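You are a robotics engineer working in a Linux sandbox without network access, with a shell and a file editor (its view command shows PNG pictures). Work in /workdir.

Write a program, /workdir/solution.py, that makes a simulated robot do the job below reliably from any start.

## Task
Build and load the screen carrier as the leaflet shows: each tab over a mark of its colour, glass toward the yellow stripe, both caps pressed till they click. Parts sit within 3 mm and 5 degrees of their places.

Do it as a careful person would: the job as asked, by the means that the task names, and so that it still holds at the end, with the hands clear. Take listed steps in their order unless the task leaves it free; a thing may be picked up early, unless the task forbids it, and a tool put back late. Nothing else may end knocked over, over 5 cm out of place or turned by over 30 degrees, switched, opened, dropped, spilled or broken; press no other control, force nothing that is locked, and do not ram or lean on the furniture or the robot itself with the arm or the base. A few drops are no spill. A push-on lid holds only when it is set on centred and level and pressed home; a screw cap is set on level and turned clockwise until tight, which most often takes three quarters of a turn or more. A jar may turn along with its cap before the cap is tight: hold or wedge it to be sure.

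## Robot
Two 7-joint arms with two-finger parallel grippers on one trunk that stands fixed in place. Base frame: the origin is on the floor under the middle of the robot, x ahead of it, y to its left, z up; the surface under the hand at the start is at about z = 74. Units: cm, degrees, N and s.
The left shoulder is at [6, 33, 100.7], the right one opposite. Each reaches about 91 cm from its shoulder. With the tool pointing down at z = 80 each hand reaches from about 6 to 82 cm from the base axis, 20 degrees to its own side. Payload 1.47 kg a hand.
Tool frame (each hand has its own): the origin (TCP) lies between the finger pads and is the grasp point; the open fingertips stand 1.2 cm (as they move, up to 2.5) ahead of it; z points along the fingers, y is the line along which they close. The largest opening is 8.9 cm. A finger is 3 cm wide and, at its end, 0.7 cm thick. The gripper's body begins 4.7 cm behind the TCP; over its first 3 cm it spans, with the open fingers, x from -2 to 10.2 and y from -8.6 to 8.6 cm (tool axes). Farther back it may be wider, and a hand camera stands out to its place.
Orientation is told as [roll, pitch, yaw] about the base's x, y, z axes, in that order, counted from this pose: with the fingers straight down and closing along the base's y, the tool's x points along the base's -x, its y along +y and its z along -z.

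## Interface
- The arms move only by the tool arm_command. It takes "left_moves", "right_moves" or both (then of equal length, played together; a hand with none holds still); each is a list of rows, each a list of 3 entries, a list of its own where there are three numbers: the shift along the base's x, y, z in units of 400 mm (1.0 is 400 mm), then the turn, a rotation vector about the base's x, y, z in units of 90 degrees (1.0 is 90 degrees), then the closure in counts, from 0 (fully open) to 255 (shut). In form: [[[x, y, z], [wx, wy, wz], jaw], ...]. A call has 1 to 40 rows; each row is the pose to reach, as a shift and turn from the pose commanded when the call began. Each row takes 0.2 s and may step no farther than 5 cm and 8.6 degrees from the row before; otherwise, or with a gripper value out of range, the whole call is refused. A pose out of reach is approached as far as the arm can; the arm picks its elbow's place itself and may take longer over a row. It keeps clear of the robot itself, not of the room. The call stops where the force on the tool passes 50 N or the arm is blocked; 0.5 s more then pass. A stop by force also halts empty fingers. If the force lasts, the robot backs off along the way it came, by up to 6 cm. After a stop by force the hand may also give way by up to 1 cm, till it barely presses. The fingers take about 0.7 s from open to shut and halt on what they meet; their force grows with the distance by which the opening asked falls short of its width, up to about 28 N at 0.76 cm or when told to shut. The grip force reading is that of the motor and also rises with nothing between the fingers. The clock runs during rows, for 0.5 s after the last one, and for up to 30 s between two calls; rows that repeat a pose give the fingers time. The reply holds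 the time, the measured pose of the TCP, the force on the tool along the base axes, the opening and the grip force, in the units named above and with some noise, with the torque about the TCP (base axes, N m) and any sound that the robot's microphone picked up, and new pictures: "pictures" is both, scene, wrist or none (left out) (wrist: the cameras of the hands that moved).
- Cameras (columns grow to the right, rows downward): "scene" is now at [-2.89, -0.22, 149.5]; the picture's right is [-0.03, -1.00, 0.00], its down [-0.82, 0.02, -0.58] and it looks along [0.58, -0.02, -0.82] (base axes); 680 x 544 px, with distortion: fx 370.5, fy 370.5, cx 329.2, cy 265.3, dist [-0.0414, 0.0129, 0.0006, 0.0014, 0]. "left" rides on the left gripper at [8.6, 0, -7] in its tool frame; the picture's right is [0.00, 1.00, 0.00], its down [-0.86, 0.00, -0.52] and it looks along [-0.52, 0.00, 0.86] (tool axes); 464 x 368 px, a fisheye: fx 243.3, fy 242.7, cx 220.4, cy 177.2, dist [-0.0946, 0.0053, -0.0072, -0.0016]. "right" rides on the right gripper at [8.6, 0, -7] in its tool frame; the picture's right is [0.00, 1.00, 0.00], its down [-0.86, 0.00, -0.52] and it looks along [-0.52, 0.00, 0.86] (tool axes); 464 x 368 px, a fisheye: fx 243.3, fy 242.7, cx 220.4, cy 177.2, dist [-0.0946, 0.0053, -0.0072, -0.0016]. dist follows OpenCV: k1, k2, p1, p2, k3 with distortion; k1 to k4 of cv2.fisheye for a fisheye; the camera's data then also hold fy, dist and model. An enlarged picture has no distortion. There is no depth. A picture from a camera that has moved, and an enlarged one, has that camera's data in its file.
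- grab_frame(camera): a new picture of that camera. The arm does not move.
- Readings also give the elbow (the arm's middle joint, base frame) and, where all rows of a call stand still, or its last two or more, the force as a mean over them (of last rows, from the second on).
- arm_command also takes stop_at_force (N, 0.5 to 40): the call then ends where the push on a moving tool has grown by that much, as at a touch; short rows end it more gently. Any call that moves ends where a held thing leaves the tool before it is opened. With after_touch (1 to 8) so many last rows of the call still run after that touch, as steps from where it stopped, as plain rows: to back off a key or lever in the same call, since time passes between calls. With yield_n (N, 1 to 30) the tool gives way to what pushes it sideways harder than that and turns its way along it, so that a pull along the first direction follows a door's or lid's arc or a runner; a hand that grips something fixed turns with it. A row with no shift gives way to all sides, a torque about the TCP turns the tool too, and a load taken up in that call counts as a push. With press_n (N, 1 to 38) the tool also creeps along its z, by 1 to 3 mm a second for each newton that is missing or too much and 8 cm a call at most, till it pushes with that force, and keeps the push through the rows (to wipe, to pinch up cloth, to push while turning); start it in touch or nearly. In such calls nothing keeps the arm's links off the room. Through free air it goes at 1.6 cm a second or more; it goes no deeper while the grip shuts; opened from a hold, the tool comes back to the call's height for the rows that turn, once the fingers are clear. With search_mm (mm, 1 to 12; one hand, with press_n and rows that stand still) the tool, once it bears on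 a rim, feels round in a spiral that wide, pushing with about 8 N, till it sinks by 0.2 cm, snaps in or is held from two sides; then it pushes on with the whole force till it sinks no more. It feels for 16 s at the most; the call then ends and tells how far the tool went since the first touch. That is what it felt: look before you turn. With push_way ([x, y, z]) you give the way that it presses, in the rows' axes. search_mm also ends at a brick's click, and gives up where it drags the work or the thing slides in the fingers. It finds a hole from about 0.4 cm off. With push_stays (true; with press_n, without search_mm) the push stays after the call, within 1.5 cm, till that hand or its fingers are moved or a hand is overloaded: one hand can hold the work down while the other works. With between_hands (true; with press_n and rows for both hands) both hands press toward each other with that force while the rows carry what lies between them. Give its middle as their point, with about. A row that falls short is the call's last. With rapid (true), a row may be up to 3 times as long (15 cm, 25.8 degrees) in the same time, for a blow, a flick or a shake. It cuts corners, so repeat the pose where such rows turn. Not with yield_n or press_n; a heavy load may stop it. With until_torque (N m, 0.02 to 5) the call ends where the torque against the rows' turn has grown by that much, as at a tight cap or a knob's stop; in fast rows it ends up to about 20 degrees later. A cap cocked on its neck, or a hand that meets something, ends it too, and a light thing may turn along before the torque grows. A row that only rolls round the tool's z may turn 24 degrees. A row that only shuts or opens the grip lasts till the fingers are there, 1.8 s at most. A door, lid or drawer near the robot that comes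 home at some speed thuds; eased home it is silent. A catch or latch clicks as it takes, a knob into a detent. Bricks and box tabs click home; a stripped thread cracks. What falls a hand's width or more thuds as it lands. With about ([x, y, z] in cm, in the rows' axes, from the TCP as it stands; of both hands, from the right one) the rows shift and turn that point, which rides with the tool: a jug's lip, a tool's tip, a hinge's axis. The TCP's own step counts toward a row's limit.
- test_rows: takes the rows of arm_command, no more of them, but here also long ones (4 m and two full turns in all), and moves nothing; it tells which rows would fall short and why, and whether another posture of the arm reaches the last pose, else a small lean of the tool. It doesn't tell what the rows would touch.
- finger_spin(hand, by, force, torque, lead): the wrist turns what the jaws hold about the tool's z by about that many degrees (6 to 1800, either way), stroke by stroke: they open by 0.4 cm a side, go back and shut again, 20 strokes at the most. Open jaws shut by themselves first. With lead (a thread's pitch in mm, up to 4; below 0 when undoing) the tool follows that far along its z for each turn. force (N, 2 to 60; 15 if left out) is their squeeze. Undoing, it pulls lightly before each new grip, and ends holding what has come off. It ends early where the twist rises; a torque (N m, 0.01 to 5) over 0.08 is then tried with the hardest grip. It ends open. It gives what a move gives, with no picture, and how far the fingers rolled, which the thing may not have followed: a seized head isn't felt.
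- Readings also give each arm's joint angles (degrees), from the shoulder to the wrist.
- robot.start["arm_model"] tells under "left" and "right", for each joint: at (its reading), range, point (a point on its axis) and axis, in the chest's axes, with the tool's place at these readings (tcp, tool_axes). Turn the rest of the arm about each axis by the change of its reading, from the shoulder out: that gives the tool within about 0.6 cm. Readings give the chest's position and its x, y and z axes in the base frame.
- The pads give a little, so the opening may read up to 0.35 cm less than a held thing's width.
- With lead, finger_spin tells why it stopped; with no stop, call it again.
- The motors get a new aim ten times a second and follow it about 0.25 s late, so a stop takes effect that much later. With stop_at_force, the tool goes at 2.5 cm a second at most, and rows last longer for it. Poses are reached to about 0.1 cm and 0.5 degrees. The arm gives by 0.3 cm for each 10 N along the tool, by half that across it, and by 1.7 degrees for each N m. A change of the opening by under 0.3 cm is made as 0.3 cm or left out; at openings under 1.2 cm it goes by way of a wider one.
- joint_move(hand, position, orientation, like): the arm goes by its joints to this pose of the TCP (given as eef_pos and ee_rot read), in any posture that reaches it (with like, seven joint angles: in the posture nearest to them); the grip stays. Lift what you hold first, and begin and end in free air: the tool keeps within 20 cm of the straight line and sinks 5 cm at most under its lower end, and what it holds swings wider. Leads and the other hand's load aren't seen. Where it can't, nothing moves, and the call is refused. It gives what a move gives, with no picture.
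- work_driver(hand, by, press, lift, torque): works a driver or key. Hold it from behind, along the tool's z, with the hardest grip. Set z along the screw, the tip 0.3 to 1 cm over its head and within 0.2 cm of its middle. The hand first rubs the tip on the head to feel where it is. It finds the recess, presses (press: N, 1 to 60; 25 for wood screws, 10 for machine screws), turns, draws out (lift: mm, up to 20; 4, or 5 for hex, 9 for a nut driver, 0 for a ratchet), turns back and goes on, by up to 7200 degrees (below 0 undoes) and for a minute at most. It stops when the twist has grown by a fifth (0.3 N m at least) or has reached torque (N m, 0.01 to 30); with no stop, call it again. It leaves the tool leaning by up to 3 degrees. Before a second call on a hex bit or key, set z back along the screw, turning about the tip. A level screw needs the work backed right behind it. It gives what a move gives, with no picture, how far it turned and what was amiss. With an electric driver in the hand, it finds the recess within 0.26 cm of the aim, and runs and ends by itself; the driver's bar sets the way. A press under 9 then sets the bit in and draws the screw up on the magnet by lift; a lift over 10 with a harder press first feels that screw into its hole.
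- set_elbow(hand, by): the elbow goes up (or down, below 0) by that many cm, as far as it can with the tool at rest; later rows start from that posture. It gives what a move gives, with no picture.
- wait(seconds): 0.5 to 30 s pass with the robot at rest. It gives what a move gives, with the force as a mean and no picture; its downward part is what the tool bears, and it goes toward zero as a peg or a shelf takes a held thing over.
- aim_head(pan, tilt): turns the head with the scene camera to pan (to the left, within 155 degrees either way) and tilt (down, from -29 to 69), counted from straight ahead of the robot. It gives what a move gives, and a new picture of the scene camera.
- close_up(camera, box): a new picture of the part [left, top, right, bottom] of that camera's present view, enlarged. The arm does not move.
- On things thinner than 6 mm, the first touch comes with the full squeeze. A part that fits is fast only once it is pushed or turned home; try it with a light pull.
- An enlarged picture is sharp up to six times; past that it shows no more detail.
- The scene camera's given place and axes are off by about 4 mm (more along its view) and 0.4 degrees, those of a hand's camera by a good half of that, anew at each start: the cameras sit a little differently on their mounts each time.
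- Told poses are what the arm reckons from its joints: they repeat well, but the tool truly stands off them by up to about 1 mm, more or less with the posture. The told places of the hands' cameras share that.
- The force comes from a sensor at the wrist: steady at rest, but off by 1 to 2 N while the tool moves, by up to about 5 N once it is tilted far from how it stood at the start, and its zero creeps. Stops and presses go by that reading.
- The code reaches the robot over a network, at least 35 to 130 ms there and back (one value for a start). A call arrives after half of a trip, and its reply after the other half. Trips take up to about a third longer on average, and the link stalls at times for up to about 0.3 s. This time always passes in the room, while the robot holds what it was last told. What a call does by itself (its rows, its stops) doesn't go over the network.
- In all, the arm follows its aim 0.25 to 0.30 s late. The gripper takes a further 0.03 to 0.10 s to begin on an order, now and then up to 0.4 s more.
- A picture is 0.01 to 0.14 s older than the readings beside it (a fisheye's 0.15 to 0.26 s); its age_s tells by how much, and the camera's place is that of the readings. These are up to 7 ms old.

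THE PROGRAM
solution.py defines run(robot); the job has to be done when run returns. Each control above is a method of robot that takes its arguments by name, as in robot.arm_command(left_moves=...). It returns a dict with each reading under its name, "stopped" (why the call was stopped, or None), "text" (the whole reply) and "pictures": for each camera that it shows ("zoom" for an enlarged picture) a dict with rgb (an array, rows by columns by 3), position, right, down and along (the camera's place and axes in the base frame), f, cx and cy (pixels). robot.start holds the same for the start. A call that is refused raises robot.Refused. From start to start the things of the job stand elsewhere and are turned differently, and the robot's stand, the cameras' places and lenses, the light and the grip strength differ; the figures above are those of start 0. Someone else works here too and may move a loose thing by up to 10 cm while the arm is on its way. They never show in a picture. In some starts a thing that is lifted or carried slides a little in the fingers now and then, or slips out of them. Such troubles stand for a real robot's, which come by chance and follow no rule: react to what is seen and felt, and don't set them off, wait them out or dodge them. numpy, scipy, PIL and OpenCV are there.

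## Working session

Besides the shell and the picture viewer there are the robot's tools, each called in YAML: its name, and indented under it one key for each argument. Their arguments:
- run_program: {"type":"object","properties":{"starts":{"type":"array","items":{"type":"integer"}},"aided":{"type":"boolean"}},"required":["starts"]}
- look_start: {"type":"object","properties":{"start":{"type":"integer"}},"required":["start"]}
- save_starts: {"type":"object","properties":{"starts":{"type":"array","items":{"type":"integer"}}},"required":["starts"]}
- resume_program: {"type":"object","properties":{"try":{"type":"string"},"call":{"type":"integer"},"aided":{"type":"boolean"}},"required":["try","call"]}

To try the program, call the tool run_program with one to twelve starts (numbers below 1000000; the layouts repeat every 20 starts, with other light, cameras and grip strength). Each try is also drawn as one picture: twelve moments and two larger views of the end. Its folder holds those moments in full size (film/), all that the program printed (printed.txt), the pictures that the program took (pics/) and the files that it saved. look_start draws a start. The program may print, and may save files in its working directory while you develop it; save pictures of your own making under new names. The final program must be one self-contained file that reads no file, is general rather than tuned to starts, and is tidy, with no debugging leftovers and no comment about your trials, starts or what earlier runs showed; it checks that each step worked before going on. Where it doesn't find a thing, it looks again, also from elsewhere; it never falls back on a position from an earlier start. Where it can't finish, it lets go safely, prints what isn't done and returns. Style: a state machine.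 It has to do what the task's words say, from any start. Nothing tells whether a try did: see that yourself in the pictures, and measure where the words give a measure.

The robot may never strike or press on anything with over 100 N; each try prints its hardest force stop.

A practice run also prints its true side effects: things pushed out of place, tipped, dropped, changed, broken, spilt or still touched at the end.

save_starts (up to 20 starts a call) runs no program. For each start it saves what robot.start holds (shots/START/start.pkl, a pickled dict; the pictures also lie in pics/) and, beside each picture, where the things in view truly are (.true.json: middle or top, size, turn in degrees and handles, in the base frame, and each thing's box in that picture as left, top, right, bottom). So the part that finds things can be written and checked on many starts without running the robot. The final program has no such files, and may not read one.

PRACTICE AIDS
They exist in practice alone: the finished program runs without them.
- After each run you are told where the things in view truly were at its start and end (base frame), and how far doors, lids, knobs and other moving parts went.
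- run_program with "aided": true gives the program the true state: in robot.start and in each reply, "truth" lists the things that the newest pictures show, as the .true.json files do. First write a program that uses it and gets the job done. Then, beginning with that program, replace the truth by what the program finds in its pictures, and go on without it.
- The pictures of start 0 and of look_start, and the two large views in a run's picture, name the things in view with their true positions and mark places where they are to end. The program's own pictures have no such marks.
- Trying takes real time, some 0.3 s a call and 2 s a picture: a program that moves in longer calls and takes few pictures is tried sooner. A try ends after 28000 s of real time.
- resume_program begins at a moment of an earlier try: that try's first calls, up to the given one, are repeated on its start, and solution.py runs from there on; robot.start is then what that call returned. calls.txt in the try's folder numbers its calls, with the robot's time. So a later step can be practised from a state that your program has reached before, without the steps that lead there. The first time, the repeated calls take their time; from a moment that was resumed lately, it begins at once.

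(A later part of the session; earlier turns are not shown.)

```bash
cd /workdir && ls && ls runs | tail -20 && wc -l src/*.py && cat dev/lg.sh && cat runs/061_start1048/printed.txt | head -80
```

```text
backup
build.sh
dev
pics
runs
shots
solution.py
src
start0
view
055_start1041
055_start1042
055_start1043
056_start1041
057_start1041
058_start1032
059_start1040
060_start1036
061_start1044
061_start1045
061_start1046
061_start1047
061_start1048
061_start1049
061_start1050
061_start1051
061_start1052
061_start1053
061_start1054
061_start1055
   133 src/a_geometry.py
   327 src/b_vision.py
   122 src/b_volume.py
   275 src/c_parts.py
   260 src/d_arm.py
   208 src/e_plan.py
   251 src/e_rescue.py
   229 src/f_bench.py
   218 src/f_fallen.py
   538 src/g_job.py
  2561 total
#!/bin/bash
# lg.sh RUN FROMREGEX LINES [excluderegex]: the log from there on
awk -v s="$2" '$0~s{on=1} on' /workdir/runs/$1/log.txt | sed 's/ M \[[^]]*\]//; s/-0\.00/0/g; s/0\.00/0/g; s/J\[[^]]*\]//; s/{.stop_at_force.: \([0-9.]*\)}/saf\1/; s/(\(left\|right\) hand)//; s/force changed.*/STOP/; s/ t[0-9]* / /; s/  */ /g' | grep -v "aim_head\|held truth\|search\|set_elbow\| o 8.88 *$\|${4:-zzzz}" | cut -c1-140 | head -$3
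Stopped because the base is lost from sight. Not done: side panel, side panel, cross rail, cross rail, red screen, red screen, purple screen, purple screen, green screen, green screen, green screen, keeper bar, cap, cap
```

```bash
cd /workdir && cat src/e_plan.py
```

```text
# ---------------------------------------------------------------- choosing grips

HOVER = 0.8
LONGEST_DRAG = 4.2
HOOK_OPENING = 6.8


def grip_pose(offset, depth, yaw, tilt):
    """The tool's pose in a part's frame, with the fingers' lowest corner that deep."""
    tips = frame(offset, 0.0, 1.5 * abs(np.sin(np.radians(tilt))) - depth, yaw, tilt)
    return tips @ frame(z=FINGERTIP) @ DOWN


def crowding(tools, opening, obstacles):
    """For each tool pose, a cost for coming near the obstacles, and a high one for meeting them."""
    hand = hand_boxes(tools, opening)
    return overlap(hand, obstacles, 0.8) + 15 * overlap(hand, obstacles, 0.1)


def tab_clash(tools, screens):
    """For each tool pose, how far the fingers would get into the margin beside a screen's tab."""
    worst = np.zeros(tools.shape[:-2])
    for screen, depth in itertools.product(screens, (0.8, -0.7)):
        x, y, _ = np.moveaxis(carry(inverse(screen.pose), tools[..., :3, 3] + depth * tools[..., :3, 2]), -1, 0)
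        worst = np.maximum(worst, (3.1 - np.abs(x - screen.kind.tab)) * (np.abs(y) < 3.6))
    return worst


@dataclass
class Plan:
    cost: float
    hand: str
    grip: np.ndarray        # the tool in the frame of the part where it waits
    seat_grip: np.ndarray   # the tool in the frame of the part's seat
    depth: float


def plan_transfer(kind, source, target, obstacles=(), screens=()):
    """The easiest way to take a part from one pose to the other without changing the grip."""
    holds = np.array([grip_pose(offset, kind.depth, yaw, tilt) for offset, yaw, tilt in kind.grips])
    holds = np.array([frame(yaw=turn) for turn in kind.turns])[:, None] @ holds
    awkward = np.array([0.035 * tilt + 0.2 * abs(offset) + 0.3 * (offset * np.cos(np.radians(yaw)) > 0)
                        for offset, yaw, tilt in kind.grips])
    taking, setting = source @ holds, target @ holds
    crowded = crowding(taking, kind.openings[0], obstacles)
    screens = [*screens, Part(kind, source)] if kind.is_screen else []
    plans = []
    for hand in SHOULDERS:
        take = crowded + 10 * tab_clash(taking, screens) ** 2 + np.maximum(
            strain(hand, taking), strain(hand, raised(taking, 2.0)))
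        put = 10 * tab_clash(setting, screens) ** 2 + np.maximum(
            strain(hand, setting), strain(hand, raised(setting, kind.entry + HOVER)))
        if kind is BAR:
            put[1:] = np.inf    # the fingers must come down on the side that has no tall tabs
        across = SHOULDERS[hand][1] * (source - target)[1, 3] < 0
        costs = take.min(axis=0) + put.min(axis=0) + awkward + 0.4 * across
        best = costs.argmin()
        plans.append(Plan(costs[best], hand, holds[take[:, best].argmin(), best],
                          holds[put[:, best].argmin(), best], kind.depth))
    return min(plans, key=lambda plan: plan.cost)


def plan_kind(sources, targets, things=(), screens=()):
    """Shares parts of one kind out among their seats. Returns (part, seat, plan) for each."""
    obstacles = {source: boxes_of(thing for thing in things if thing is not source) for source in sources}
    plans = [[plan_transfer(source.kind, source.pose, target.pose, obstacles[source], screens) for source in sources]
             for target in targets]
    pairs = zip(*linear_sum_assignment([[plan.cost for plan in row] for row in plans]))
    return [(sources[j], targets[i], plans[i][j]) for i, j in pairs]


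def cost_of_job(base, loose, steps):
    total = 0.0
    for kind in {part.kind for part in loose}:
        seats = [Part(kind, base @ step.pose) for step in steps if step.kind is kind]
        total += sum(plan.cost for *_, plan in plan_kind([part for part in loose if part.kind is kind], seats))
    return total


def plan_view(hand, eye, place, now, obstacles):
    """The easiest tool pose that has the hand's camera near the eye and the place well in view."""
    out = bearing(place - SHOULDERS[hand])
    tools = np.array([frame(*(eye - back * direction(out)), out, -tilt, side) @ frame(yaw=roll) @ DOWN @ frame(*-CAMERA)
                      for back in (0, 4, 8, 12, 16) for tilt in (0, 15, 30) for side in (-15, 0, 15)
                      for roll in range(60, 301, 30)])
    x, y, z = ((inverse(tools) @ [*place, 1.0])[:, :3] - CAMERA).T
    askew = (np.degrees(np.arctan2(x, z)) + 17.0) ** 2 / 100 + np.degrees(np.arctan2(y, z)) ** 2 / 600
    moved = np.linalg.norm(tools[:, :3, :3] @ CAMERA + tools[:, :3, 3] - eye, axis=1)
    turned = Rotation.from_matrix(tools[:, :3, :3] @ now[:3, :3].T).magnitude()
    costs = strain(hand, tools) + askew + 0.25 * moved + 0.3 * turned + crowding(tools, FULL_OPENING, obstacles)
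    return tools[costs.argmin()]


def plan_press(cap, hand, now):
    """The hand and its pose for pressing on the middle of a cap, with the shut fingers' ends or their edge."""
    tools = np.array([frame(*cap[:3, 3], yaw, tilt) @ DOWN @ frame(1.2 * np.sign(tilt), 0.0, -FINGERTIP)
                      for yaw in range(0, 360, 15) for tilt in (0, 10, -10, 20, -20, 30, -30)])
    effort = 8 * (1 + tools[:, 2, 2]) + 0.2 * Rotation.from_matrix(tools[:, :3, :3] @ now[:3, :3].T).magnitude()
    costs = {each: strain(each, tools) + strain(each, raised(tools, 1.5)) + effort + (each != hand)
             for each in SHOULDERS}
    hand = min(costs, key=lambda each: costs[each].min())
    return hand, tools[costs[hand].argmin()]


def plan_slide(picture, base, loose, steps):
    """The shift of the base toward the robot that makes the job easiest; it may be none."""
    def cost(shift):
        return cost_of_job(shifted(base, shift + (0.7, 0.0, 0.0)), loose, steps)

    options = [(cost(np.zeros(3)), np.zeros(3))]
    for lean in (-20, -10, 0, 10, 20):
        way = -direction(heading(far_edge(base)) + lean)
        for length in range(room_to_slide(picture, base, way), 2, -2):
            effort = 3.0 + 0.25 * length + abs(lean) / 30
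            if effort < min(total for total, _ in options):
                options.append((effort + cost(length * way), length * way))
    return min(options, key=lambda option: option[0])[1]


def plan_hook(base, slide, obstacles):
    """The hand and its poses for drawing the base along by its far edge.

    The hand leans less as it comes nearer, and rolls about the line on which it touches.
    """
    edge, way = far_edge(base), unit(slide)
    along = -np.linalg.norm((edge - base)[:3, 3]) * (way @ edge[:3, 1]) / abs(way @ edge[:3, 0])
    touch = edge @ frame(0.7, np.clip(along, -5.0, 5.0), BASE_SIZE[2])
    lengths = np.linspace(0.0, np.linalg.norm(slide) + 1.0, int(np.linalg.norm(slide) / 1.5) + 2)
    tilts = np.array([np.linspace(first, last, len(lengths))
                      for first in range(10, 46, 5) for last in range(5, first + 1, 5)])
    hooks = np.array([[shifted(touch, way * length) @ frame(yaw=180.0, pitch=tilt) @ DOWN @ frame(1.5, 0.0, -0.6)
                       for length, tilt in zip(lengths, row)] for row in tilts])
    awkward = crowding(hooks, HOOK_OPENING, obstacles) + 0.03 * tilts
    costs = {hand: (strain(hand, hooks) + awkward).sum(axis=1) + 0.05 * np.ptp(tilts, axis=1) for hand in SHOULDERS}
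    hand = min(costs, key=lambda hand: costs[hand].min())
    return hand, hooks[costs[hand].argmin()]


def plan_drag(holder, screens):
    """The shift of the holder that brings its farthest screen within reach; it may be none."""
    def excess(lift):
        return max(min(posture(hand, raised(screen.pose @ grip_pose(0.0, screen.kind.depth, 0, 0), lift))[0]
                       for hand in SHOULDERS) for screen in screens) - STRETCH

    length = min(LONGEST_DRAG, excess(9.2) + 1.0) * (excess(2.0) > -0.8)
    return -np.sign(holder[0, 1]) * holder[:3, 1] * length


def plan_drag_grip(screens):
    """The nearest screen, and a deep grip on its middle."""
    screen = min(screens, key=lambda screen: screen.pose[0, 3])
    holds = [grip_pose(0.0, 3.5, yaw, 0) for yaw in (0, 180)]
    plans = [Plan(strain(hand, screen.pose @ hold), hand, hold, hold, 3.5) for hand in SHOULDERS for hold in holds]
    return screen, min(plans, key=lambda plan: plan.cost)


def far_edge(base):
    """The middle of the base's far edge, as a pose whose x points away from the robot."""
    turn = 90 * round(-heading(base) / 90)
    return base @ frame(yaw=turn) @ frame(BASE_SIZE[turn // 90 % 2] / 2)


def room_to_slide(picture, base, way):
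    """How far the base can slide this way before it meets something or the table's edge."""
    length, width, _ = BASE_SIZE
    rim = carry(base, outline(rectangle(0, 0, 0, length + 0.6, width + 0.6), "any", spacing=1.0)[:, :3])
    for step in range(1, 25):
        points = rim + step * way
        outside = np.any(np.abs(carry(inverse(base), points)[:, :2]) > BASE_SIZE[:2] / 2 + 1.2, axis=1)
        outside &= (points - base[:3, 3]) @ way > 0
        if np.sum(lookup(picture.tint("table"), picture.project(points)[None])[0, outside] < 0.3) > 1:
            return step - 1
    return 24


def slanted(seat, kind, spacing, steps):
    """Poses over a seat, each by a shift along the part and the lifts of two points at its foot."""
    height = kind.size[2]
    return [seat @ frame(shift, 0.0, (front + back) / 2 - height, pitch=np.degrees((back - front) / spacing))
            @ frame(z=height) for shift, front, back in steps]


def panel_way(seat):
    """A panel's front end goes into the groove first, and along it to its end."""
    return slanted(seat, PANEL, PANEL.size[0], [(-0.4, 1.8, 2.6), (-0.4, 0.55, 1.45), (0.2, 0.55, 1.45),
                                                (0.2, 0.55, 0.55), (0, 0.4, 0.4), (0, 0, 0)])


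def rail_way(seat, front, back):
    """A rail's way onto two panels whose tops stand off their places by so much along it.

    Its front notch takes one panel and pushes it over, till the other notch is above the second.
    """
    return slanted(seat, RAIL, 2 * GROOVE, [(front, 2.0, 3.0), (front, 0.75, 1.75), (back, 0.75, 1.75),
                                            (back, 0.75, 0.75), (0, 0.7, 0.7), (0, 0, 0)])


def screen_way(seat, kind):
    """A screen's front corner goes into its slot first and up to the wall, which leaves all the play to the other.

    That one wags from side to side as it sinks, so as not to catch in the mouth of its slot.
    """
    length = kind.size[0]
    pivot = seat @ frame(x=length / 2)
    sinking = slanted(seat, kind, length, np.linspace((0.3, 4.5, 5.45), (0.05, 4.5, 4.6), 16))
    return [*slanted(seat, kind, length, [(-0.1, 6.2, 7.2), (-0.1, 4.5, 5.6), (0.3, 4.5, 5.6)]),
            *(pivot @ frame(yaw=0.7 * (-1) ** (k // 2)) @ inverse(pivot) @ pose for k, pose in enumerate(sinking)),
            raised(seat, 4.0), seat]
```

```bash
cd /workdir && sed -n 1,330p src/g_job.py
```

```text
# ---------------------------------------------------------------- the job

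VIEW_HEIGHT = TABLE + 15.2
OVER_A_HEAP = TABLE + 20.0
SAG = 2.5       # by so much a part may hang lower in the fingers than it was taken
STATIONS = [(0, 0, 90), (-10, 0, 90), (0, 10, 180), (0, -10, 180), (-10, 0, 270), (0, 0, 270)]
NUDGES = [(0.0, 0.0, 0.0), (0.0, 0.0, 0.0), (-0.2, 0.0, 0.0), (0.2, 0.0, 0.0), (0.0, 0.1, 0.0), (0.0, -0.1, 0.0),
          (0.0, 0.0, 0.5), (0.0, 0.0, -0.5), (0.2, 0.1, -0.5), (-0.2, -0.1, 0.5), (0.2, -0.1, -0.5), (-0.2, 0.1, 0.5),
          (0.0, 0.2, 0.0), (0.0, -0.2, 0.0), (0.4, 0.0, 0.0), (-0.4, 0.0, 0.0)]    # along, across, yaw


class Job:
    """The state machine. Each state is a method that returns the state to go on with."""

    def __init__(self, robot):
        self.link = Link(robot)
        self.arms = {hand: Arm(self.link, hand) for hand in SHOULDERS}
        self.bench = Bench()
        self.scene_correction = np.eye(4)
        self.arm = self.part = self.seat = self.plan = self.lean = self.way = self.push = None
        self.span = 0.0
        self.slide = self.drag = np.zeros(3)
        self.failures, self.tried = Counter(), []
        self.random = np.random.default_rng(0)

    def run(self):
        state = self.find_base
        while state:
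            try:
                state = state()
            except Dropped:
                state = self.recover
            except (Trouble, self.link.robot.Refused) as trouble:
                state = self.give_up(trouble)

    def again(self, state, reason, limit=4):
        """Goes back to a state, unless the same thing has gone wrong too often in this step."""
        self.failures[reason] += 1
        if self.failures[reason] > limit:
            raise Trouble(reason)
        return state

    def use(self, hand, clear=CLEAR_HEIGHT):
        self.arms[other(hand)].park(clear)
        self.arm = self.arms[hand]

    @property
    def load(self):
        return self.arm and self.arm.load

    @property
    def meeting(self):
        """How far ahead a part is held up in the air: within easy reach, yet over the table."""
        return np.clip(self.bench.ahead, 48.0, 61.0)

    def check_hold(self):
        if self.arm.opening < self.span - 0.2 - 0.04 * self.span:
            raise Dropped

    # ------------------------------------------------------------ looking over the table

    def head_view(self, points, pieces=1):
        """A picture from the head, enlarged to these points."""
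        view = Picture(self.link.call("aim_head", pan=0.0, tilt=48.0)["pictures"]["scene"])
        pixels = view.project(points)
        (left, top), (right, bottom) = np.clip([pixels.min(0), pixels.max(0)], 0, view.rgb.shape[1::-1])
        cuts = np.linspace(left + 4, right - 4, pieces + 1)
        boxes = [[int(start - 4), int(top), int(end + 4), int(bottom)] for start, end in zip(cuts, cuts[1:])]
        picture = stitched([self.link.call("close_up", camera="scene", box=each)["pictures"]["zoom"] for each in boxes])
        picture.pose = picture.pose @ self.scene_correction
        return picture

    def overview(self, clear=CLEAR_HEIGHT):
        """The whole table, with both arms out of the way."""
        for arm in self.arms.values():
            arm.park(clear)
        return self.head_view([(30, 62, TABLE), (30, -62, TABLE), (105, 0, TABLE + 6)], 3)

    def views(self):
        """Pictures of the table: from the head, then from each hand at several places."""
        yield self.overview()
        if not self.load:
            for hand, shoulder in SHOULDERS.items():
                self.use(hand)
                for x, y in ((70, 0.9), (62, 1.5), (45, 1.2), (45, 0.3), (66, 0.2)):
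                    place = np.array([x, y * shoulder[1], TABLE + 24])
                    tool = frame(*place, bearing(place - shoulder) + 180, 20.0) @ DOWN
                    self.arm.travel(within_reach(hand, tool), opening=FULL_OPENING)
                    yield self.arm.look()

    def look_round(self, place, first, scale):
        """Pictures of a place on the table from four sides."""
        place = np.array([*place[:2], TABLE + 3.0])
        self.use(min(SHOULDERS, key=lambda hand: norm(SHOULDERS[hand] - place)), OVER_A_HEAP)
        arm, pictures = self.arm, []
        for side in range(first, 360, 90):
            eye = place + scale * (15.0 * direction(bearing(place - SHOULDERS[arm.hand]) + side) + (0.0, 0.0, 26.0))
            arm.travel(plan_view(arm.hand, eye, place, arm.pose, self.bench.obstacles()), FULL_OPENING, OVER_A_HEAP)
            pictures.append(arm.look())
        return pictures

    def find_base(self):
        for picture in self.views():
            if self.bench.find_base(picture, frame(*TABLE_MIDDLE), (30, 45), range(0, 360, 3)):
                return self.calibrate if not self.bench.built and not self.load else self.align
        raise Trouble("the base is not to be seen")

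    def calibrate(self):
        """Each hand sees the base from several sides, which tells how the cameras sit on their mounts."""
        bench = self.bench
        for hand, shoulder in SHOULDERS.items():
            self.use(hand)
            middle, sights = frame(*bench.base[:2, 3], VIEW_HEIGHT, bearing(bench.base[:3, 3] - shoulder)), []
            for out, aside, roll in STATIONS:
                tool = middle @ frame(out, aside, 0.0, roll) @ frame(x=3.0) @ DOWN
                self.arm.travel(within_reach(hand, tool, 63.0), opening=FULL_OPENING)
                sights.append(look_for(self.arm.look(), BASE.patches, BASE.edges, bench.base, 3.0, range(-4, 5),
                                       (0.5, 0.5, 0.3, 2.0, 0.5, 0.5)))
            solution = all(sights) and hand_eye([each.matches[0] for each in sights], levelled(sights[-1].pose, TABLE))
            if not solution:
                return self.again(self.find_base, "the hands do not see the base where it should be")
            bench.base, correction = solution
            self.arm.camera_correction = self.arm.camera_correction @ correction
        return self.arrange

    def arrange(self):
        """Lines the head's camera up with the hands, and decides whether the base must come nearer."""
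        bench, picture = self.bench, self.overview()
        seen = look_for(picture, BASE.patches, BASE.edges, bench.base, 3.5, range(-3, 4), FROM_AFAR, 0.3)
        if not seen:
            return self.again(self.find_base, "the head does not see the base where it should be")
        correction = inverse(picture.pose) @ bench.base @ inverse(seen.pose) @ picture.pose
        self.scene_correction, picture.pose = self.scene_correction @ correction, picture.pose @ correction
        bench.take_stock(picture)
        self.drag = plan_drag(bench.holder, bench.screens()) if bench.screens() else np.zeros(3)
        parts = [Part(part.kind, shifted(part.pose, self.drag * part.kind.is_screen)) for part in bench.loose]
        self.slide = plan_slide(picture, bench.base, parts, bench.todo)
        return self.slide_base if self.slide.any() else self.choose

    def slide_base(self):
        """Hooks the base's far edge with both fingers and draws it nearer."""
        bench = self.bench
        hand, hooks = plan_hook(bench.base, self.slide, bench.obstacles()[1:])
        self.use(hand)
        arm, goal = self.arm, shifted(bench.base, self.slide)
        arm.travel(within_reach(hand, raised(hooks[0], 3.0)), opening=HOOK_OPENING)
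        if not arm.feel(hooks[0], force=5.0):
            slack = -1.3 * unit(self.slide)
            arm.feel(*(pose for hook in hooks[1:] for pose in (hook, shifted(hook, slack))), force=20.0)
        arm.move(shifted(arm.pose, (0.8, 0.0, 0.3)), within_reach(hand, shifted(arm.pose, (0.8, 0.0, 3.0))))
        arm.travel(self.view_from(frame(*goal[:3, 3], heading(arm.aim @ DOWN)) @ DOWN), opening=FULL_OPENING)
        if not bench.find_base(arm.look(), goal, 12.0, range(-20, 21, 2)):
            return self.again(self.find_base, "the base is lost from sight")
        if distance(bench.base, goal) > 2.0:
            return self.again(self.arrange, "the base does not come nearer")
        return self.choose

    def survey(self):
        """Looks for the parts that the next step needs. One that is nowhere to be seen may have fallen over."""
        bench, kind = self.bench, self.seat.kind
        for picture in self.views():
            bench.take_stock(picture)
            if bench.missing(kind) <= 0:
                return self.choose
        self.part = next((part for part in bench.vacant if part.kind is kind), Part(kind, frame(*TABLE_MIDDLE)))
        bench.loose.append(self.part)
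        bench.vacant.clear()
        return self.again(self.recover, f"a {kind.name} is not to be seen")

    # ------------------------------------------------------------ taking a part

    def choose(self):
        """Picks the part, the hand and the grip for the leaflet's next step."""
        bench = self.bench
        if not bench.todo:
            return self.finish
        self.seat, kind = bench.todo[0], bench.todo[0].kind
        if self.drag.any():
            self.part, self.plan = plan_drag_grip(bench.screens())
        elif bench.missing(kind) > 0:
            return self.survey
        else:
            parts = [part for part in bench.loose if part.kind is kind]
            seats = [Part(kind, bench.base @ step.pose) for step in bench.todo if step.kind is kind]
            things = bench.fixtures() + bench.loose if kind in (BAR, CAP) else ()
            self.part, _, self.plan = plan_kind(parts, seats, things, bench.standing_screens())[0]
        if self.plan.cost >= IMPOSSIBLE:
            return self.recover
        self.use(self.plan.hand)
        return self.find_screen if self.part.kind.is_screen else self.find_part

    def afresh(self, reason):
        """Goes for a part again. If that has not helped twice, it may no longer stand as it should."""
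        if self.failures[reason] >= 2 and not self.drag.any():
            return self.again(self.recover, reason, 6)
        if self.part.kind.is_screen:
            self.bench.find_holder(self.overview())
        return self.again(self.choose, reason, 6)

    def view_from(self, tool):
        return within_reach(self.arm.hand, raised(tool, max(0.0, VIEW_HEIGHT - tool[2, 3])))

    def beside(self, tool):
        """A screen is seen from beside its plane, where its tab shows its face."""
        aside = tool[:3, 1] * np.sign(tool[:3, 1] @ (SHOULDERS[self.arm.hand] - tool[:3, 3]))
        return shifted(tool, 6 * aside - 3 * tool[:3, 0])

    def find_part(self):
        self.arm.travel(self.view_from(self.part.pose @ self.plan.grip), opening=FULL_OPENING)
        self.lean, before, reason = np.zeros(3), self.part.pose, f"the {self.part.kind.name} is not where it was seen"
        if not self.bench.follow_part(self.arm.look(), self.part):
            self.bench.forget(self.part)
            return self.again(self.survey, reason, 6)
        moved = mismatch(self.part.kind, before, self.part.pose) > 1.8
        return self.again(self.choose, reason, 6) if moved else self.grasp

    def find_screen(self):
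        view = self.view_from(self.beside(self.part.pose @ self.plan.grip))
        self.arm.travel(view, opening=self.part.kind.openings[0])
        self.lean = self.bench.follow_screen(self.arm.look(), self.part)
        return self.afresh(f"the {self.part.kind.name} is not where it was seen") if self.lean is None else self.grasp

    def grasp(self):
        arm, kind = self.arm, self.part.kind
        tool = self.part.pose @ self.plan.grip
        above = within_reach(arm.hand, raised(shifted(tool, self.lean), self.plan.depth + 1.0))
        arm.grip(kind.openings[0])
        arm.travel(above)
        arm.settle(above)
        blocked = arm.feel(shifted(tool, self.lean), force=6.0)
        if blocked and kind.is_screen:      # narrower and over the slot, the fingers pass a leaning neighbour
            arm.grip(0.8, by=(0.0, 0.0, 0.1) - self.lean)
            blocked, self.lean = arm.feel(tool, force=6.0), np.zeros(3)
        if not blocked:
            arm.grip(0.0, by=-self.lean)
        if blocked or not arm.pinches(kind.size[1]):
            arm.grip(kind.openings[0])
            arm.move(above)
            return self.afresh(f"the fingers miss the {kind.name}")
        if self.drag.any():
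            return self.drag_holder
        x, _, z, _, pitch, _ = unframe(inverse(arm.pose) @ tool)
        arm.load, self.span = Part(kind, frame(x, 0.0, z, pitch=pitch) @ inverse(self.plan.seat_grip)), kind.size[1]
        arm.move(within_reach(arm.hand, raised(arm.aim, 2.0)), pace=0.7, rest=0)
        return self.align

    def drag_holder(self):
        """Draws the holder nearer by its nearest screen, so that the farthest comes within reach."""
        arm, start = self.arm, self.arm.pose
        arm.feel(shifted(arm.aim, self.drag), force=14.0, pace=0.4)
        moved = (arm.pose - start)[:3, 3] * (1, 1, 0)
        arm.grip(self.part.kind.openings[0], by=(arm.pose - arm.aim)[:3, 3])
        arm.move(raised(arm.aim, 5.0), pace=1.0, rest=0)
        self.bench.place_holder(shifted(self.bench.holder, moved))
        self.drag = np.zeros(3)
        return self.choose

    # ------------------------------------------------------------ setting it in

    def align(self):
        """Holds the part over its seat, and sees both in one picture."""
        arm, bench, kind = self.arm, self.bench, self.seat.kind
        height = kind.entry + HOVER + {CAP: 2.0, RAIL: 5.0 * bench.panels_lean}.get(kind, 0.0)
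        view = raised(bench.base @ self.seat.pose @ inverse(arm.load.pose), height)
        if kind is BAR:
            view = shifted(view, 3.5 * view[:3, 1])
        arm.travel(within_reach(arm.hand, raised(view, SAG)))
        self.check_hold()
        if arm.move(within_reach(arm.hand, view), pace=0.5, stop_at_force=4.5):
            return self.again(self.inspect, f"the {kind.name} slides in the fingers")
        picture = arm.look()
        before, arm.load.pose = arm.load.pose, see_load(picture, kind, arm.pose, arm.load.pose)
        if mismatch(kind, before, arm.load.pose) > 1.0:
            return self.again(self.inspect, f"the {kind.name} slides in the fingers")
        picture = picture.behind(boxes_of([arm.load], arm.pose))
        if not bench.follow_base(picture, bench.base):
            return self.again(self.find_base, "the carrier is not where it was seen")
        self.way = bench.way_in(picture, self.seat)
        return self.insert

    def insert(self):
        arm, kind, target = self.arm, self.seat.kind, self.way[-1]
        reason = f"the {kind.name} does not go in"
        along, across, yaw = NUDGES[self.failures[reason] % len(NUDGES)]
        nudge = target @ frame(along, across, 0.0, yaw) @ inverse(target)
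        above, *way, home = [nudge @ pose @ inverse(arm.load.pose) for pose in self.way]
        arm.move(above, pace=1.5)
        arm.settle(above)
        arm.feel(*way, raised(home, -0.3), force=4.5 if kind.is_screen else 10.0, pace=0.35)
        if kind.is_screen:
            self.ease_in(way, home)
        if kind is CAP and 0.4 < (arm.pose - home)[2, 3] < 1.5:
            arm.move(arm.aim, press_n=10.0, search_mm=4.0, push_way=[0.0, 0.0, -1.0])
        if (arm.pose - home)[2, 3] < 0.2 + 0.3 * kind.entry:
            return self.release
        arm.move(raised(arm.aim, (above - arm.aim)[2, 3]), pace=1.0)
        doubtful = self.failures[reason] % 4 == 2
        reassess = self.gauge if kind is CAP else self.inspect
        return self.again(reassess if doubtful else self.align, reason, 2 * len(NUDGES))

    def ease_in(self, way, home):
        """Goes on with a screen that has only met the wall of its slot early, or rubs in both slots."""
        arm, along = self.arm, self.way[-1][:3, 0]
        if 4.0 < (arm.pose - home)[2, 3] < 5.4:
            foot = arm.load.pose @ frame(z=-arm.load.kind.size[2])
            early = np.clip(((arm.pose - way[1]) @ foot)[:3, 3] @ along, -0.35, 0.0) * along
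            rest = [shifted(pose, early) for pose in way[2:]]
            arm.feel(*rest, shifted(raised(home, -0.3), early / 2), force=4.5, pace=0.35)
        short = (arm.pose - home)[2, 3]
        if 1.0 < short < 4.0:
            arm.feel(raised(arm.aim, -short), force=9.0)

    def gauge(self):
        """Touches the bar with the cap, to feel how far it has slid down between the fingers."""
        arm = self.arm
        inward = -3.5 * np.sign(self.seat.pose[0, 3]) * self.bench.base[:3, 0]
        on_bar = shifted(self.way[-1], inward) @ inverse(arm.load.pose)
        arm.move(raised(arm.aim, 1.0), raised(on_bar, (arm.aim - on_bar)[2, 3] + 1.0), pace=1.0)
        if arm.feel(raised(on_bar, -1.0), force=3.0, pace=0.2):
            arm.load.pose = inverse(raised(on_bar, (arm.pose - on_bar)[2, 3])) @ on_bar @ arm.load.pose
        return self.align

    def release(self):
        arm, kind, u = self.arm, self.seat.kind, self.seat.pose[0, 3]
        beside_rail = kind.is_screen and abs(u) > SLOTS[-2] + 1.0
        away = -0.2 * np.sign(u) * beside_rail * self.bench.base[:3, 0]
        self.part.pose, arm.load = self.way[-1], None
        arm.grip(kind.openings[1], by=(arm.pose - arm.aim)[:3, 3] + away)
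        arm.move(within_reach(arm.hand, raised(arm.aim, kind.depth + 1.0)), pace=1.0, rest=0)
        return self.check
```

```bash
cd /workdir && dev/lg.sh 061_start1048 'find_base' 110; ls runs/061_start1048 runs/061_start1048/film; ls runs/061_start1048/pics | head -80
```

```text
find_base side panel step 0
 fit1 pic9 group sup 1.00 of 240 moved [-0.12 -0.08 0 0.64 0 0] at [67.07 0.74 74.00 -8.36] 
calibrate side panel step 0
 fit2 pic11 base sup 0.94 of 286 moved [0.04 0.22 -0.59 0.02 0.19 -0.22] at [67.14 1.15 73.41 -8.34] 
 fit3 pic13 base sup 0.92 of 273 moved [0.27 0.10 -0.60 -0.04 0.14 -0.09] at [67.15 1.21 73.40 -8.40] 
 fit4 pic15 base sup 0.94 of 286 moved [-0.27 -0.16 -0.54 -0.03 0.02 0] at [66.98 1.02 73.46 -8.39] 
 fit5 pic17 base sup 0.95 of 231 moved [-0.16 0.31 -0.57 -0.04 0.14 0.05] at [66.96 1.08 73.43 -8.40] 
 fit6 pic19 base sup 0.94 of 285 moved [0.10 -0.17 -0.56 0.01 0.19 0.28] at [67.14 0.96 73.44 -8.35] 
 fit7 pic21 base sup 0.97 of 283 moved [-0.12 -0.05 -0.52 -0.01 0.21 0.21] at [67.14 0.91 73.48 -8.37] 
 fit8 pic24 base sup 0.92 of 283 moved [-0.13 -0.03 -0.22 -0.22 0.28 -0.37] at [67.18 1.03 73.78 -8.77] 
 fit9 pic26 base sup 0.91 of 254 moved [0.08 0.18 -0.31 -0.19 0.34 -0.41] at [67.23 1.01 73.69 -8.74] 
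 fit10 pic28 base sup 0.92 of 246 moved [0.08 -0.07 -0.06 0.80 -0.25 -0.07] at [67.19 0.96 73.94 -8.74] 
 fit11 pic30 base sup 0.94 of 273 moved [-0.10 0.12 -0.25 -1.18 -0.24 -0.18] at [67.24 0.97 73.75 -8.73] 
 fit12 pic32 base sup 1.00 of 249 moved [-0.02 0.10 -0.15 -0.21 -0.01 0.27] at [67.32 0.94 73.85 -8.75] 
 fit13 pic35 base sup 0.93 of 276 moved [-0.01 -0.06 -0.17 -1.20 -0.09 0.45] at [67.30 0.98 73.83 -8.75] 
 cameras [-0.04 0.16 -0.55 0.13 -0.10 -0.07] [0.09 -0.01 -0.21 -0.43 -0.19 -0.18] [67.24 1.01 74.00 -8.47 0 0]
arrange side panel step 0
 fit14 pic40 base sup 1.00 of 240 moved [0.29 0.10 -0.19 0.06 -0.04 -0.09] at [67.24 0.76 73.81 -8.41] 
 slide [-8.54 2.85 0] drag [0 0 0]
slide_base side panel step 0
 #41 r n31 [79.86 -2.94 79.86] [-0.1 30.0 171.4] F [0.1 0.0 0.0] o 6.81 
 #42 r n6 [79.86 -2.87 78.08] [-0.1 30.0 171.4] F [-0.2 0.4 0.7] o 6.81 saf5.0 row 6 : STOP
 #43 r n3 [80.66 -2.91 81.06] [-0.1 30.0 171.4] F [0.2 0.1 -0.3] o 6.81 
!! AGAIN the base is lost from sight
find_base side panel step 0
 fit15 pic50 group sup 1.00 of 240 moved [-0.08 -0.19 0 -0.13 0 0] at [74.30 1.82 74.00 -9.13] 
calibrate side panel step 0
 fit16 pic53 base sup 0.94 of 279 moved [-0.09 0.05 -0.03 -0.04 0.10 -0.07] at [74.22 1.89 73.97 -9.17] 
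 fit17 pic55 base sup 0.92 of 270 moved [0.09 0.08 -0.04 0.87 0.08 -0.10] at [74.20 1.88 73.96 -9.26] 
 fit18 pic57 base sup 0.94 of 248 moved [0.12 -0.12 0.01 0.92 0.04 0.07] at [74.19 1.88 74.01 -9.20] 
 fit19 pic59 base sup 0.92 of 241 moved [0.12 -0.11 -0.03 -0.10 0.05 0.04] at [74.20 1.90 73.97 -9.22] 
 fit20 pic61 base sup 0.94 of 285 moved [0.08 0.06 -0.03 0.94 0.23 0.21] at [74.18 1.87 73.97 -9.18] 
 fit21 pic63 base sup 0.98 of 296 moved [0.08 0.05 -0.01 0.97 0.27 0.16] at [74.19 1.86 73.99 -9.16] 
 fit22 pic66 base sup 0.92 of 284 moved [-0.10 -0.08 -0.06 0.02 0.21 -0.01] at [74.29 1.81 73.94 -9.15] 
 fit23 pic68 base sup 0.91 of 255 moved [-0.06 -0.07 -0.01 0.04 0.20 -0.07] at [74.33 1.82 73.99 -9.13] 
 fit24 pic70 base sup 0.91 of 242 moved [0.11 -0.02 0.04 1.07 -0.01 0.17] at [74.30 1.84 74.04 -9.09] 
 fit25 pic72 base sup 0.91 of 252 moved [0.09 -0.02 0.04 -0.01 -0.09 0.03] at [74.28 1.84 74.04 -9.17] 
 fit26 pic74 base sup 0.94 of 270 moved [-0.10 -0.07 0.02 0.01 0.11 -0.03] at [74.28 1.82 74.02 -9.15] 
 fit27 pic77 base sup 0.93 of 273 moved [-0.08 -0.07 0.03 0.02 0.14 0.03] at [74.31 1.83 74.03 -9.14] 
 cameras [-0.04 0.14 -0.58 0.10 -0.07 -0.13] [0.13 -0.06 -0.22 -0.44 -0.24 -0.30] [74.30 1.82 74.00 -9.15 0 0]
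arrange side panel step 0
 fit28 pic82 base sup 1.00 of 240 moved [0.02 0.01 -0.02 0.01 0.01 -0.05] at [74.32 1.82 73.98 -9.14] 
 slide [-15.80 2.54 0] drag [0 0 0]
slide_base side panel step 0
 #84 l n33 [85.46 0.32 80.10] [0.3 44.9 171.1] F [-0.2 0.1 -0.2] o 6.81 
 #85 l n7 [85.99 0.11 78.34] [0.3 44.8 171.4] F [0.2 0.0 -0.1] o 6.81 OOR saf5.0 
 #86 l n3 [86.08 0.09 78.44] [0.4 45.0 171.4] F [0.1 0.1 -0.2] o 6.81 OOR 
!! AGAIN the base is lost from sight
find_base side panel step 0
 fit29 pic93 group sup 1.00 of 240 moved [-0.07 -0.20 0 -0.15 0 0] at [74.30 1.82 74.00 -9.15] 
calibrate side panel step 0
 fit30 pic95 base sup 0.92 of 278 moved [-0.10 0 0.02 0.01 0.10 -0.03] at [74.20 1.83 74.02 -9.14] 
 fit31 pic97 base sup 0.93 of 270 moved [0.09 0.06 -0.02 0.93 0.10 -0.04] at [74.19 1.86 73.98 -9.23] 
 fit32 pic99 base sup 0.96 of 248 moved [0.13 -0.14 0.04 0.96 0.13 0.09] at [74.20 1.86 74.04 -9.19] 
 fit33 pic101 base sup 0.93 of 241 moved [0.13 -0.10 0 -0.06 0.11 0.05] at [74.21 1.90 74.00 -9.21] 
 fit34 pic103 base sup 0.95 of 287 moved [-0.10 0.05 0 0.02 0.26 0.16] at [74.21 1.89 74.00 -9.13] 
 fit35 pic105 base sup 0.98 of 296 moved [-0.11 0.06 0 0.01 0.29 0.14] at [74.20 1.89 74.00 -9.14] 
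 fit36 pic108 base sup 0.92 of 284 moved [-0.07 -0.06 -0.01 0.01 0.21 0.08] at [74.32 1.83 73.99 -9.15] 
 fit37 pic110 base sup 0.92 of 277 moved [-0.09 -0.07 -0.06 0.02 0.26 0.03] at [74.30 1.82 73.94 -9.13] 
 fit38 pic112 base sup 0.91 of 241 moved [0.14 -0.03 0.02 1.04 0.02 0.16] at [74.33 1.82 74.02 -9.12] 
 fit39 pic114 base sup 0.92 of 252 moved [-0.08 -0.07 0.02 -0.03 -0.03 -0.02] at [74.31 1.82 74.02 -9.18] 
 fit40 pic116 base sup 1.00 of 250 moved [-0.09 -0.05 -0.03 -0.95 0.07 -0.12] at [74.30 1.84 73.97 -9.10] 
 fit41 pic119 base sup 0.93 of 273 moved [-0.07 -0.06 -0.03 0.01 0.15 -0.03] at [74.32 1.83 73.97 -9.14] 
 cameras [-0.05 0.11 -0.57 0.08 -0.03 -0.20] [0.12 -0.05 -0.23 -0.36 -0.25 -0.30] [74.31 1.82 74.00 -9.21 0 0]
arrange side panel step 0
 fit42 pic124 base sup 1.00 of 240 moved [-0.01 0 0 0.05 0 -0.02] at [74.30 1.82 74.00 -9.16] 
 slide [-15.79 2.56 0] drag [0 0 0]
slide_base side panel step 0
 #126 l n33 [85.54 0.33 80.10] [0.1 44.8 170.7] F [-0.1 0.0 0.0] o 6.81 
 #127 l n7 [86.02 0.05 78.41] [0.1 44.9 170.8] F [-0.2 0.4 -0.1] o 6.81 OOR saf5.0 
 #128 l n3 [86.09 0.13 78.50] [0.1 45.0 170.7] F [0.3 0.1 -0.1] o 6.81 OOR 
!! AGAIN the base is lost from sight
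find_base side panel step 0
 fit43 pic135 group sup 1.00 of 240 moved [-0.06 -0.20 0 -0.21 0 0] at [74.31 1.82 74.00 -9.21] 
calibrate side panel step 0
 fit44 pic137 base sup 0.93 of 278 moved [0.08 0.06 -0.01 1.10 0.10 0.02] at [74.20 1.86 73.99 -9.11] 
 fit45 pic139 base sup 0.92 of 270 moved [0.05 0.07 -0.05 0.07 0.15 0.06] at [74.17 1.87 73.95 -9.14] 
 fit46 pic141 base sup 0.94 of 248 moved [0.11 -0.16 0.01 1.06 0.19 0.06] at [74.19 1.84 74.01 -9.15] 
 fit47 pic143 base sup 0.92 of 241 moved [0.11 -0.14 -0.02 0.05 0.16 0.07] at [74.19 1.86 73.98 -9.16] 
 fit48 pic145 base sup 0.94 of 285 moved [0.07 0.07 -0.02 1.12 0.23 0.10] at [74.19 1.87 73.98 -9.09] 
 fit49 pic147 base sup 0.96 of 295 moved [0.07 0.05 0.03 0.10 0.25 0.01] at [74.19 1.86 74.03 -9.11] 
 fit50 pic150 base sup 0.92 of 286 moved [-0.08 -0.09 -0.04 -0.11 0.24 0.06] at [74.30 1.79 73.96 -9.23] 
 fit51 pic152 base sup 0.91 of 255 moved [-0.05 -0.06 -0.05 -0.09 0.24 0.01] at [74.33 1.81 73.95 -9.22] 
 fit52 pic154 base sup 0.91 of 241 moved [-0.06 -0.08 0.07 0.94 0 0.12] at [74.32 1.79 74.07 -9.19] 
 fit53 pic156 base sup 0.91 of 251 moved [-0.08 -0.05 0.05 -0.15 -0.08 -0.01] at [74.30 1.83 74.05 -9.27] 
 fit54 pic158 base sup 1.00 of 249 moved [-0.07 -0.05 0 -0.08 0.07 -0.09] at [74.31 1.82 74.00 -9.20] 
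 fit55 pic161 base sup 0.93 of 273 moved [-0.08 -0.03 0.02 -0.09 0.11 -0.03] at [74.30 1.84 74.02 -9.21] 
 cameras [-0.04 0.15 -0.57 0.07 -0.05 -0.13] [0.13 -0.09 -0.22 -0.40 -0.27 -0.40] [74.30 1.81 74.00 -9.19 0 0]
arrange side panel step 0
 fit56 pic166 base sup 1.00 of 240 moved [0.01 0.01 0.01 -0.02 0 0] at [74.31 1.81 74.01 -9.21] 
 slide [-15.79 2.56 0] drag [0 0 0]
slide_base side panel step 0
 #168 l n33 [85.55 0.31 80.04] [0.1 45.1 170.9] F [0.1 -0.1 0.0] o 6.81 
 #169 l n7 [86.10 0.06 78.62] [0.1 45.0 171.0] F [0.1 -0.2 -0.1] o 6.81 OOR saf5.0 
 #170 l n3 [86.14 0.17 78.64] [0.1 45.0 170.9] F [0.1 -0.1 0.0] o 6.81 OOR 
!! AGAIN the base is lost from sight
find_base side panel step 0
 fit57 pic177 group sup 1.00 of 240 moved [-0.07 -0.21 0 -0.19 0 0] at [74.30 1.81 74.00 -9.19] 
calibrate side panel step 0
 fit58 pic179 base sup 0.94 of 279 moved [-0.11 0.06 -0.04 0.10 0.10 -0.04] at [74.20 1.88 73.96 -9.09] 
 fit59 pic181 base sup 0.94 of 270 moved [0.06 0.09 -0.01 0.04 0.11 -0.03] at [74.18 1.89 73.99 -9.15] 
 fit60 pic183 base sup 0.96 of 248 moved [0.13 -0.11 0.04 1.07 0.13 0.10] at [74.20 1.87 74.04 -9.12] 
 fit61 pic185 base sup 0.92 of 241 moved [0.15 -0.27 0 0.05 0.07 0.04] at [74.21 1.91 74.00 -9.14] 
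 fit62 pic187 base sup 0.94 of 285 moved [-0.10 0.06 0 0.11 0.23 0.19] at [74.21 1.88 74.00 -9.09] 
 fit63 pic189 base sup 0.96 of 296 moved [0.06 -0.02 0.03 0.04 0.25 0.09] at [74.15 1.78 74.03 -9.15] 
 fit64 pic192 base sup 0.92 of 284 moved [-0.08 -0.05 0 -0.09 0.27 0.14] at [74.30 1.83 74.00 -9.24] 
 fit65 pic194 base sup 0.92 of 254 moved [-0.07 -0.04 -0.03 -0.07 0.25 0.08] at [74.31 1.84 73.97 -9.22] 
 fit66 pic196 base sup 0.91 of 241 moved [0.13 -0.03 0.02 1.00 0.09 0.13] at [74.31 1.82 74.02 -9.16] 
 fit67 pic198 base sup 0.92 of 251 moved [-0.08 -0.05 0.05 -1.07 0.06 -0.04] at [74.30 1.83 74.05 -9.23] 
 fit68 pic200 base sup 1.00 of 250 moved [-0.05 -0.10 -0.02 -0.06 0.03 -0.18] at [74.33 1.78 73.98 -9.21] 
runs/061_start1048:
calls.txt
film
film.png
fits.pkl
log.txt
pics
printed.txt
solution.py

runs/061_start1048/film:
00_0s.png
01_24s.png
02_52s.png
03_76s.png
04_102s.png
05_131s.png
06_172s.png
07_212s.png
08_254s.png
09_316s.png
10_368s.png
11_430s.png
000_left.json
000_left.png
000_right.json
000_right.png
000_scene.json
000_scene.png
008_scene.json
008_scene.png
009_zoom.json
009_zoom.png
010_zoom.json
010_zoom.png
011_zoom.json
011_zoom.png
014_left.json
014_left.png
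016_left.json
016_left.png
019_left.json
019_left.png
021_left.json
021_left.png
024_left.json
024_left.png
026_left.json
026_left.png
031_right.json
031_right.png
033_right.json
033_right.png
036_right.json
036_right.png
038_right.json
038_right.png
041_right.json
041_right.png
044_right.json
044_right.png
047_scene.json
047_scene.png
048_zoom.json
048_zoom.png
049_zoom.json
049_zoom.png
050_zoom.json
050_zoom.png
057_right.json
057_right.png
060_scene.json
060_scene.png
061_zoom.json
061_zoom.png
062_zoom.json
062_zoom.png
063_zoom.json
063_zoom.png
067_left.json
067_left.png
069_left.json
069_left.png
072_left.json
072_left.png
074_left.json
074_left.png
077_left.json
077_left.png
079_left.json
079_left.png
083_right.json
083_right.png
086_right.json
086_right.png
088_right.json
088_right.png
090_right.json
090_right.png
093_right.json
093_right.png
096_right.json
096_right.png
```

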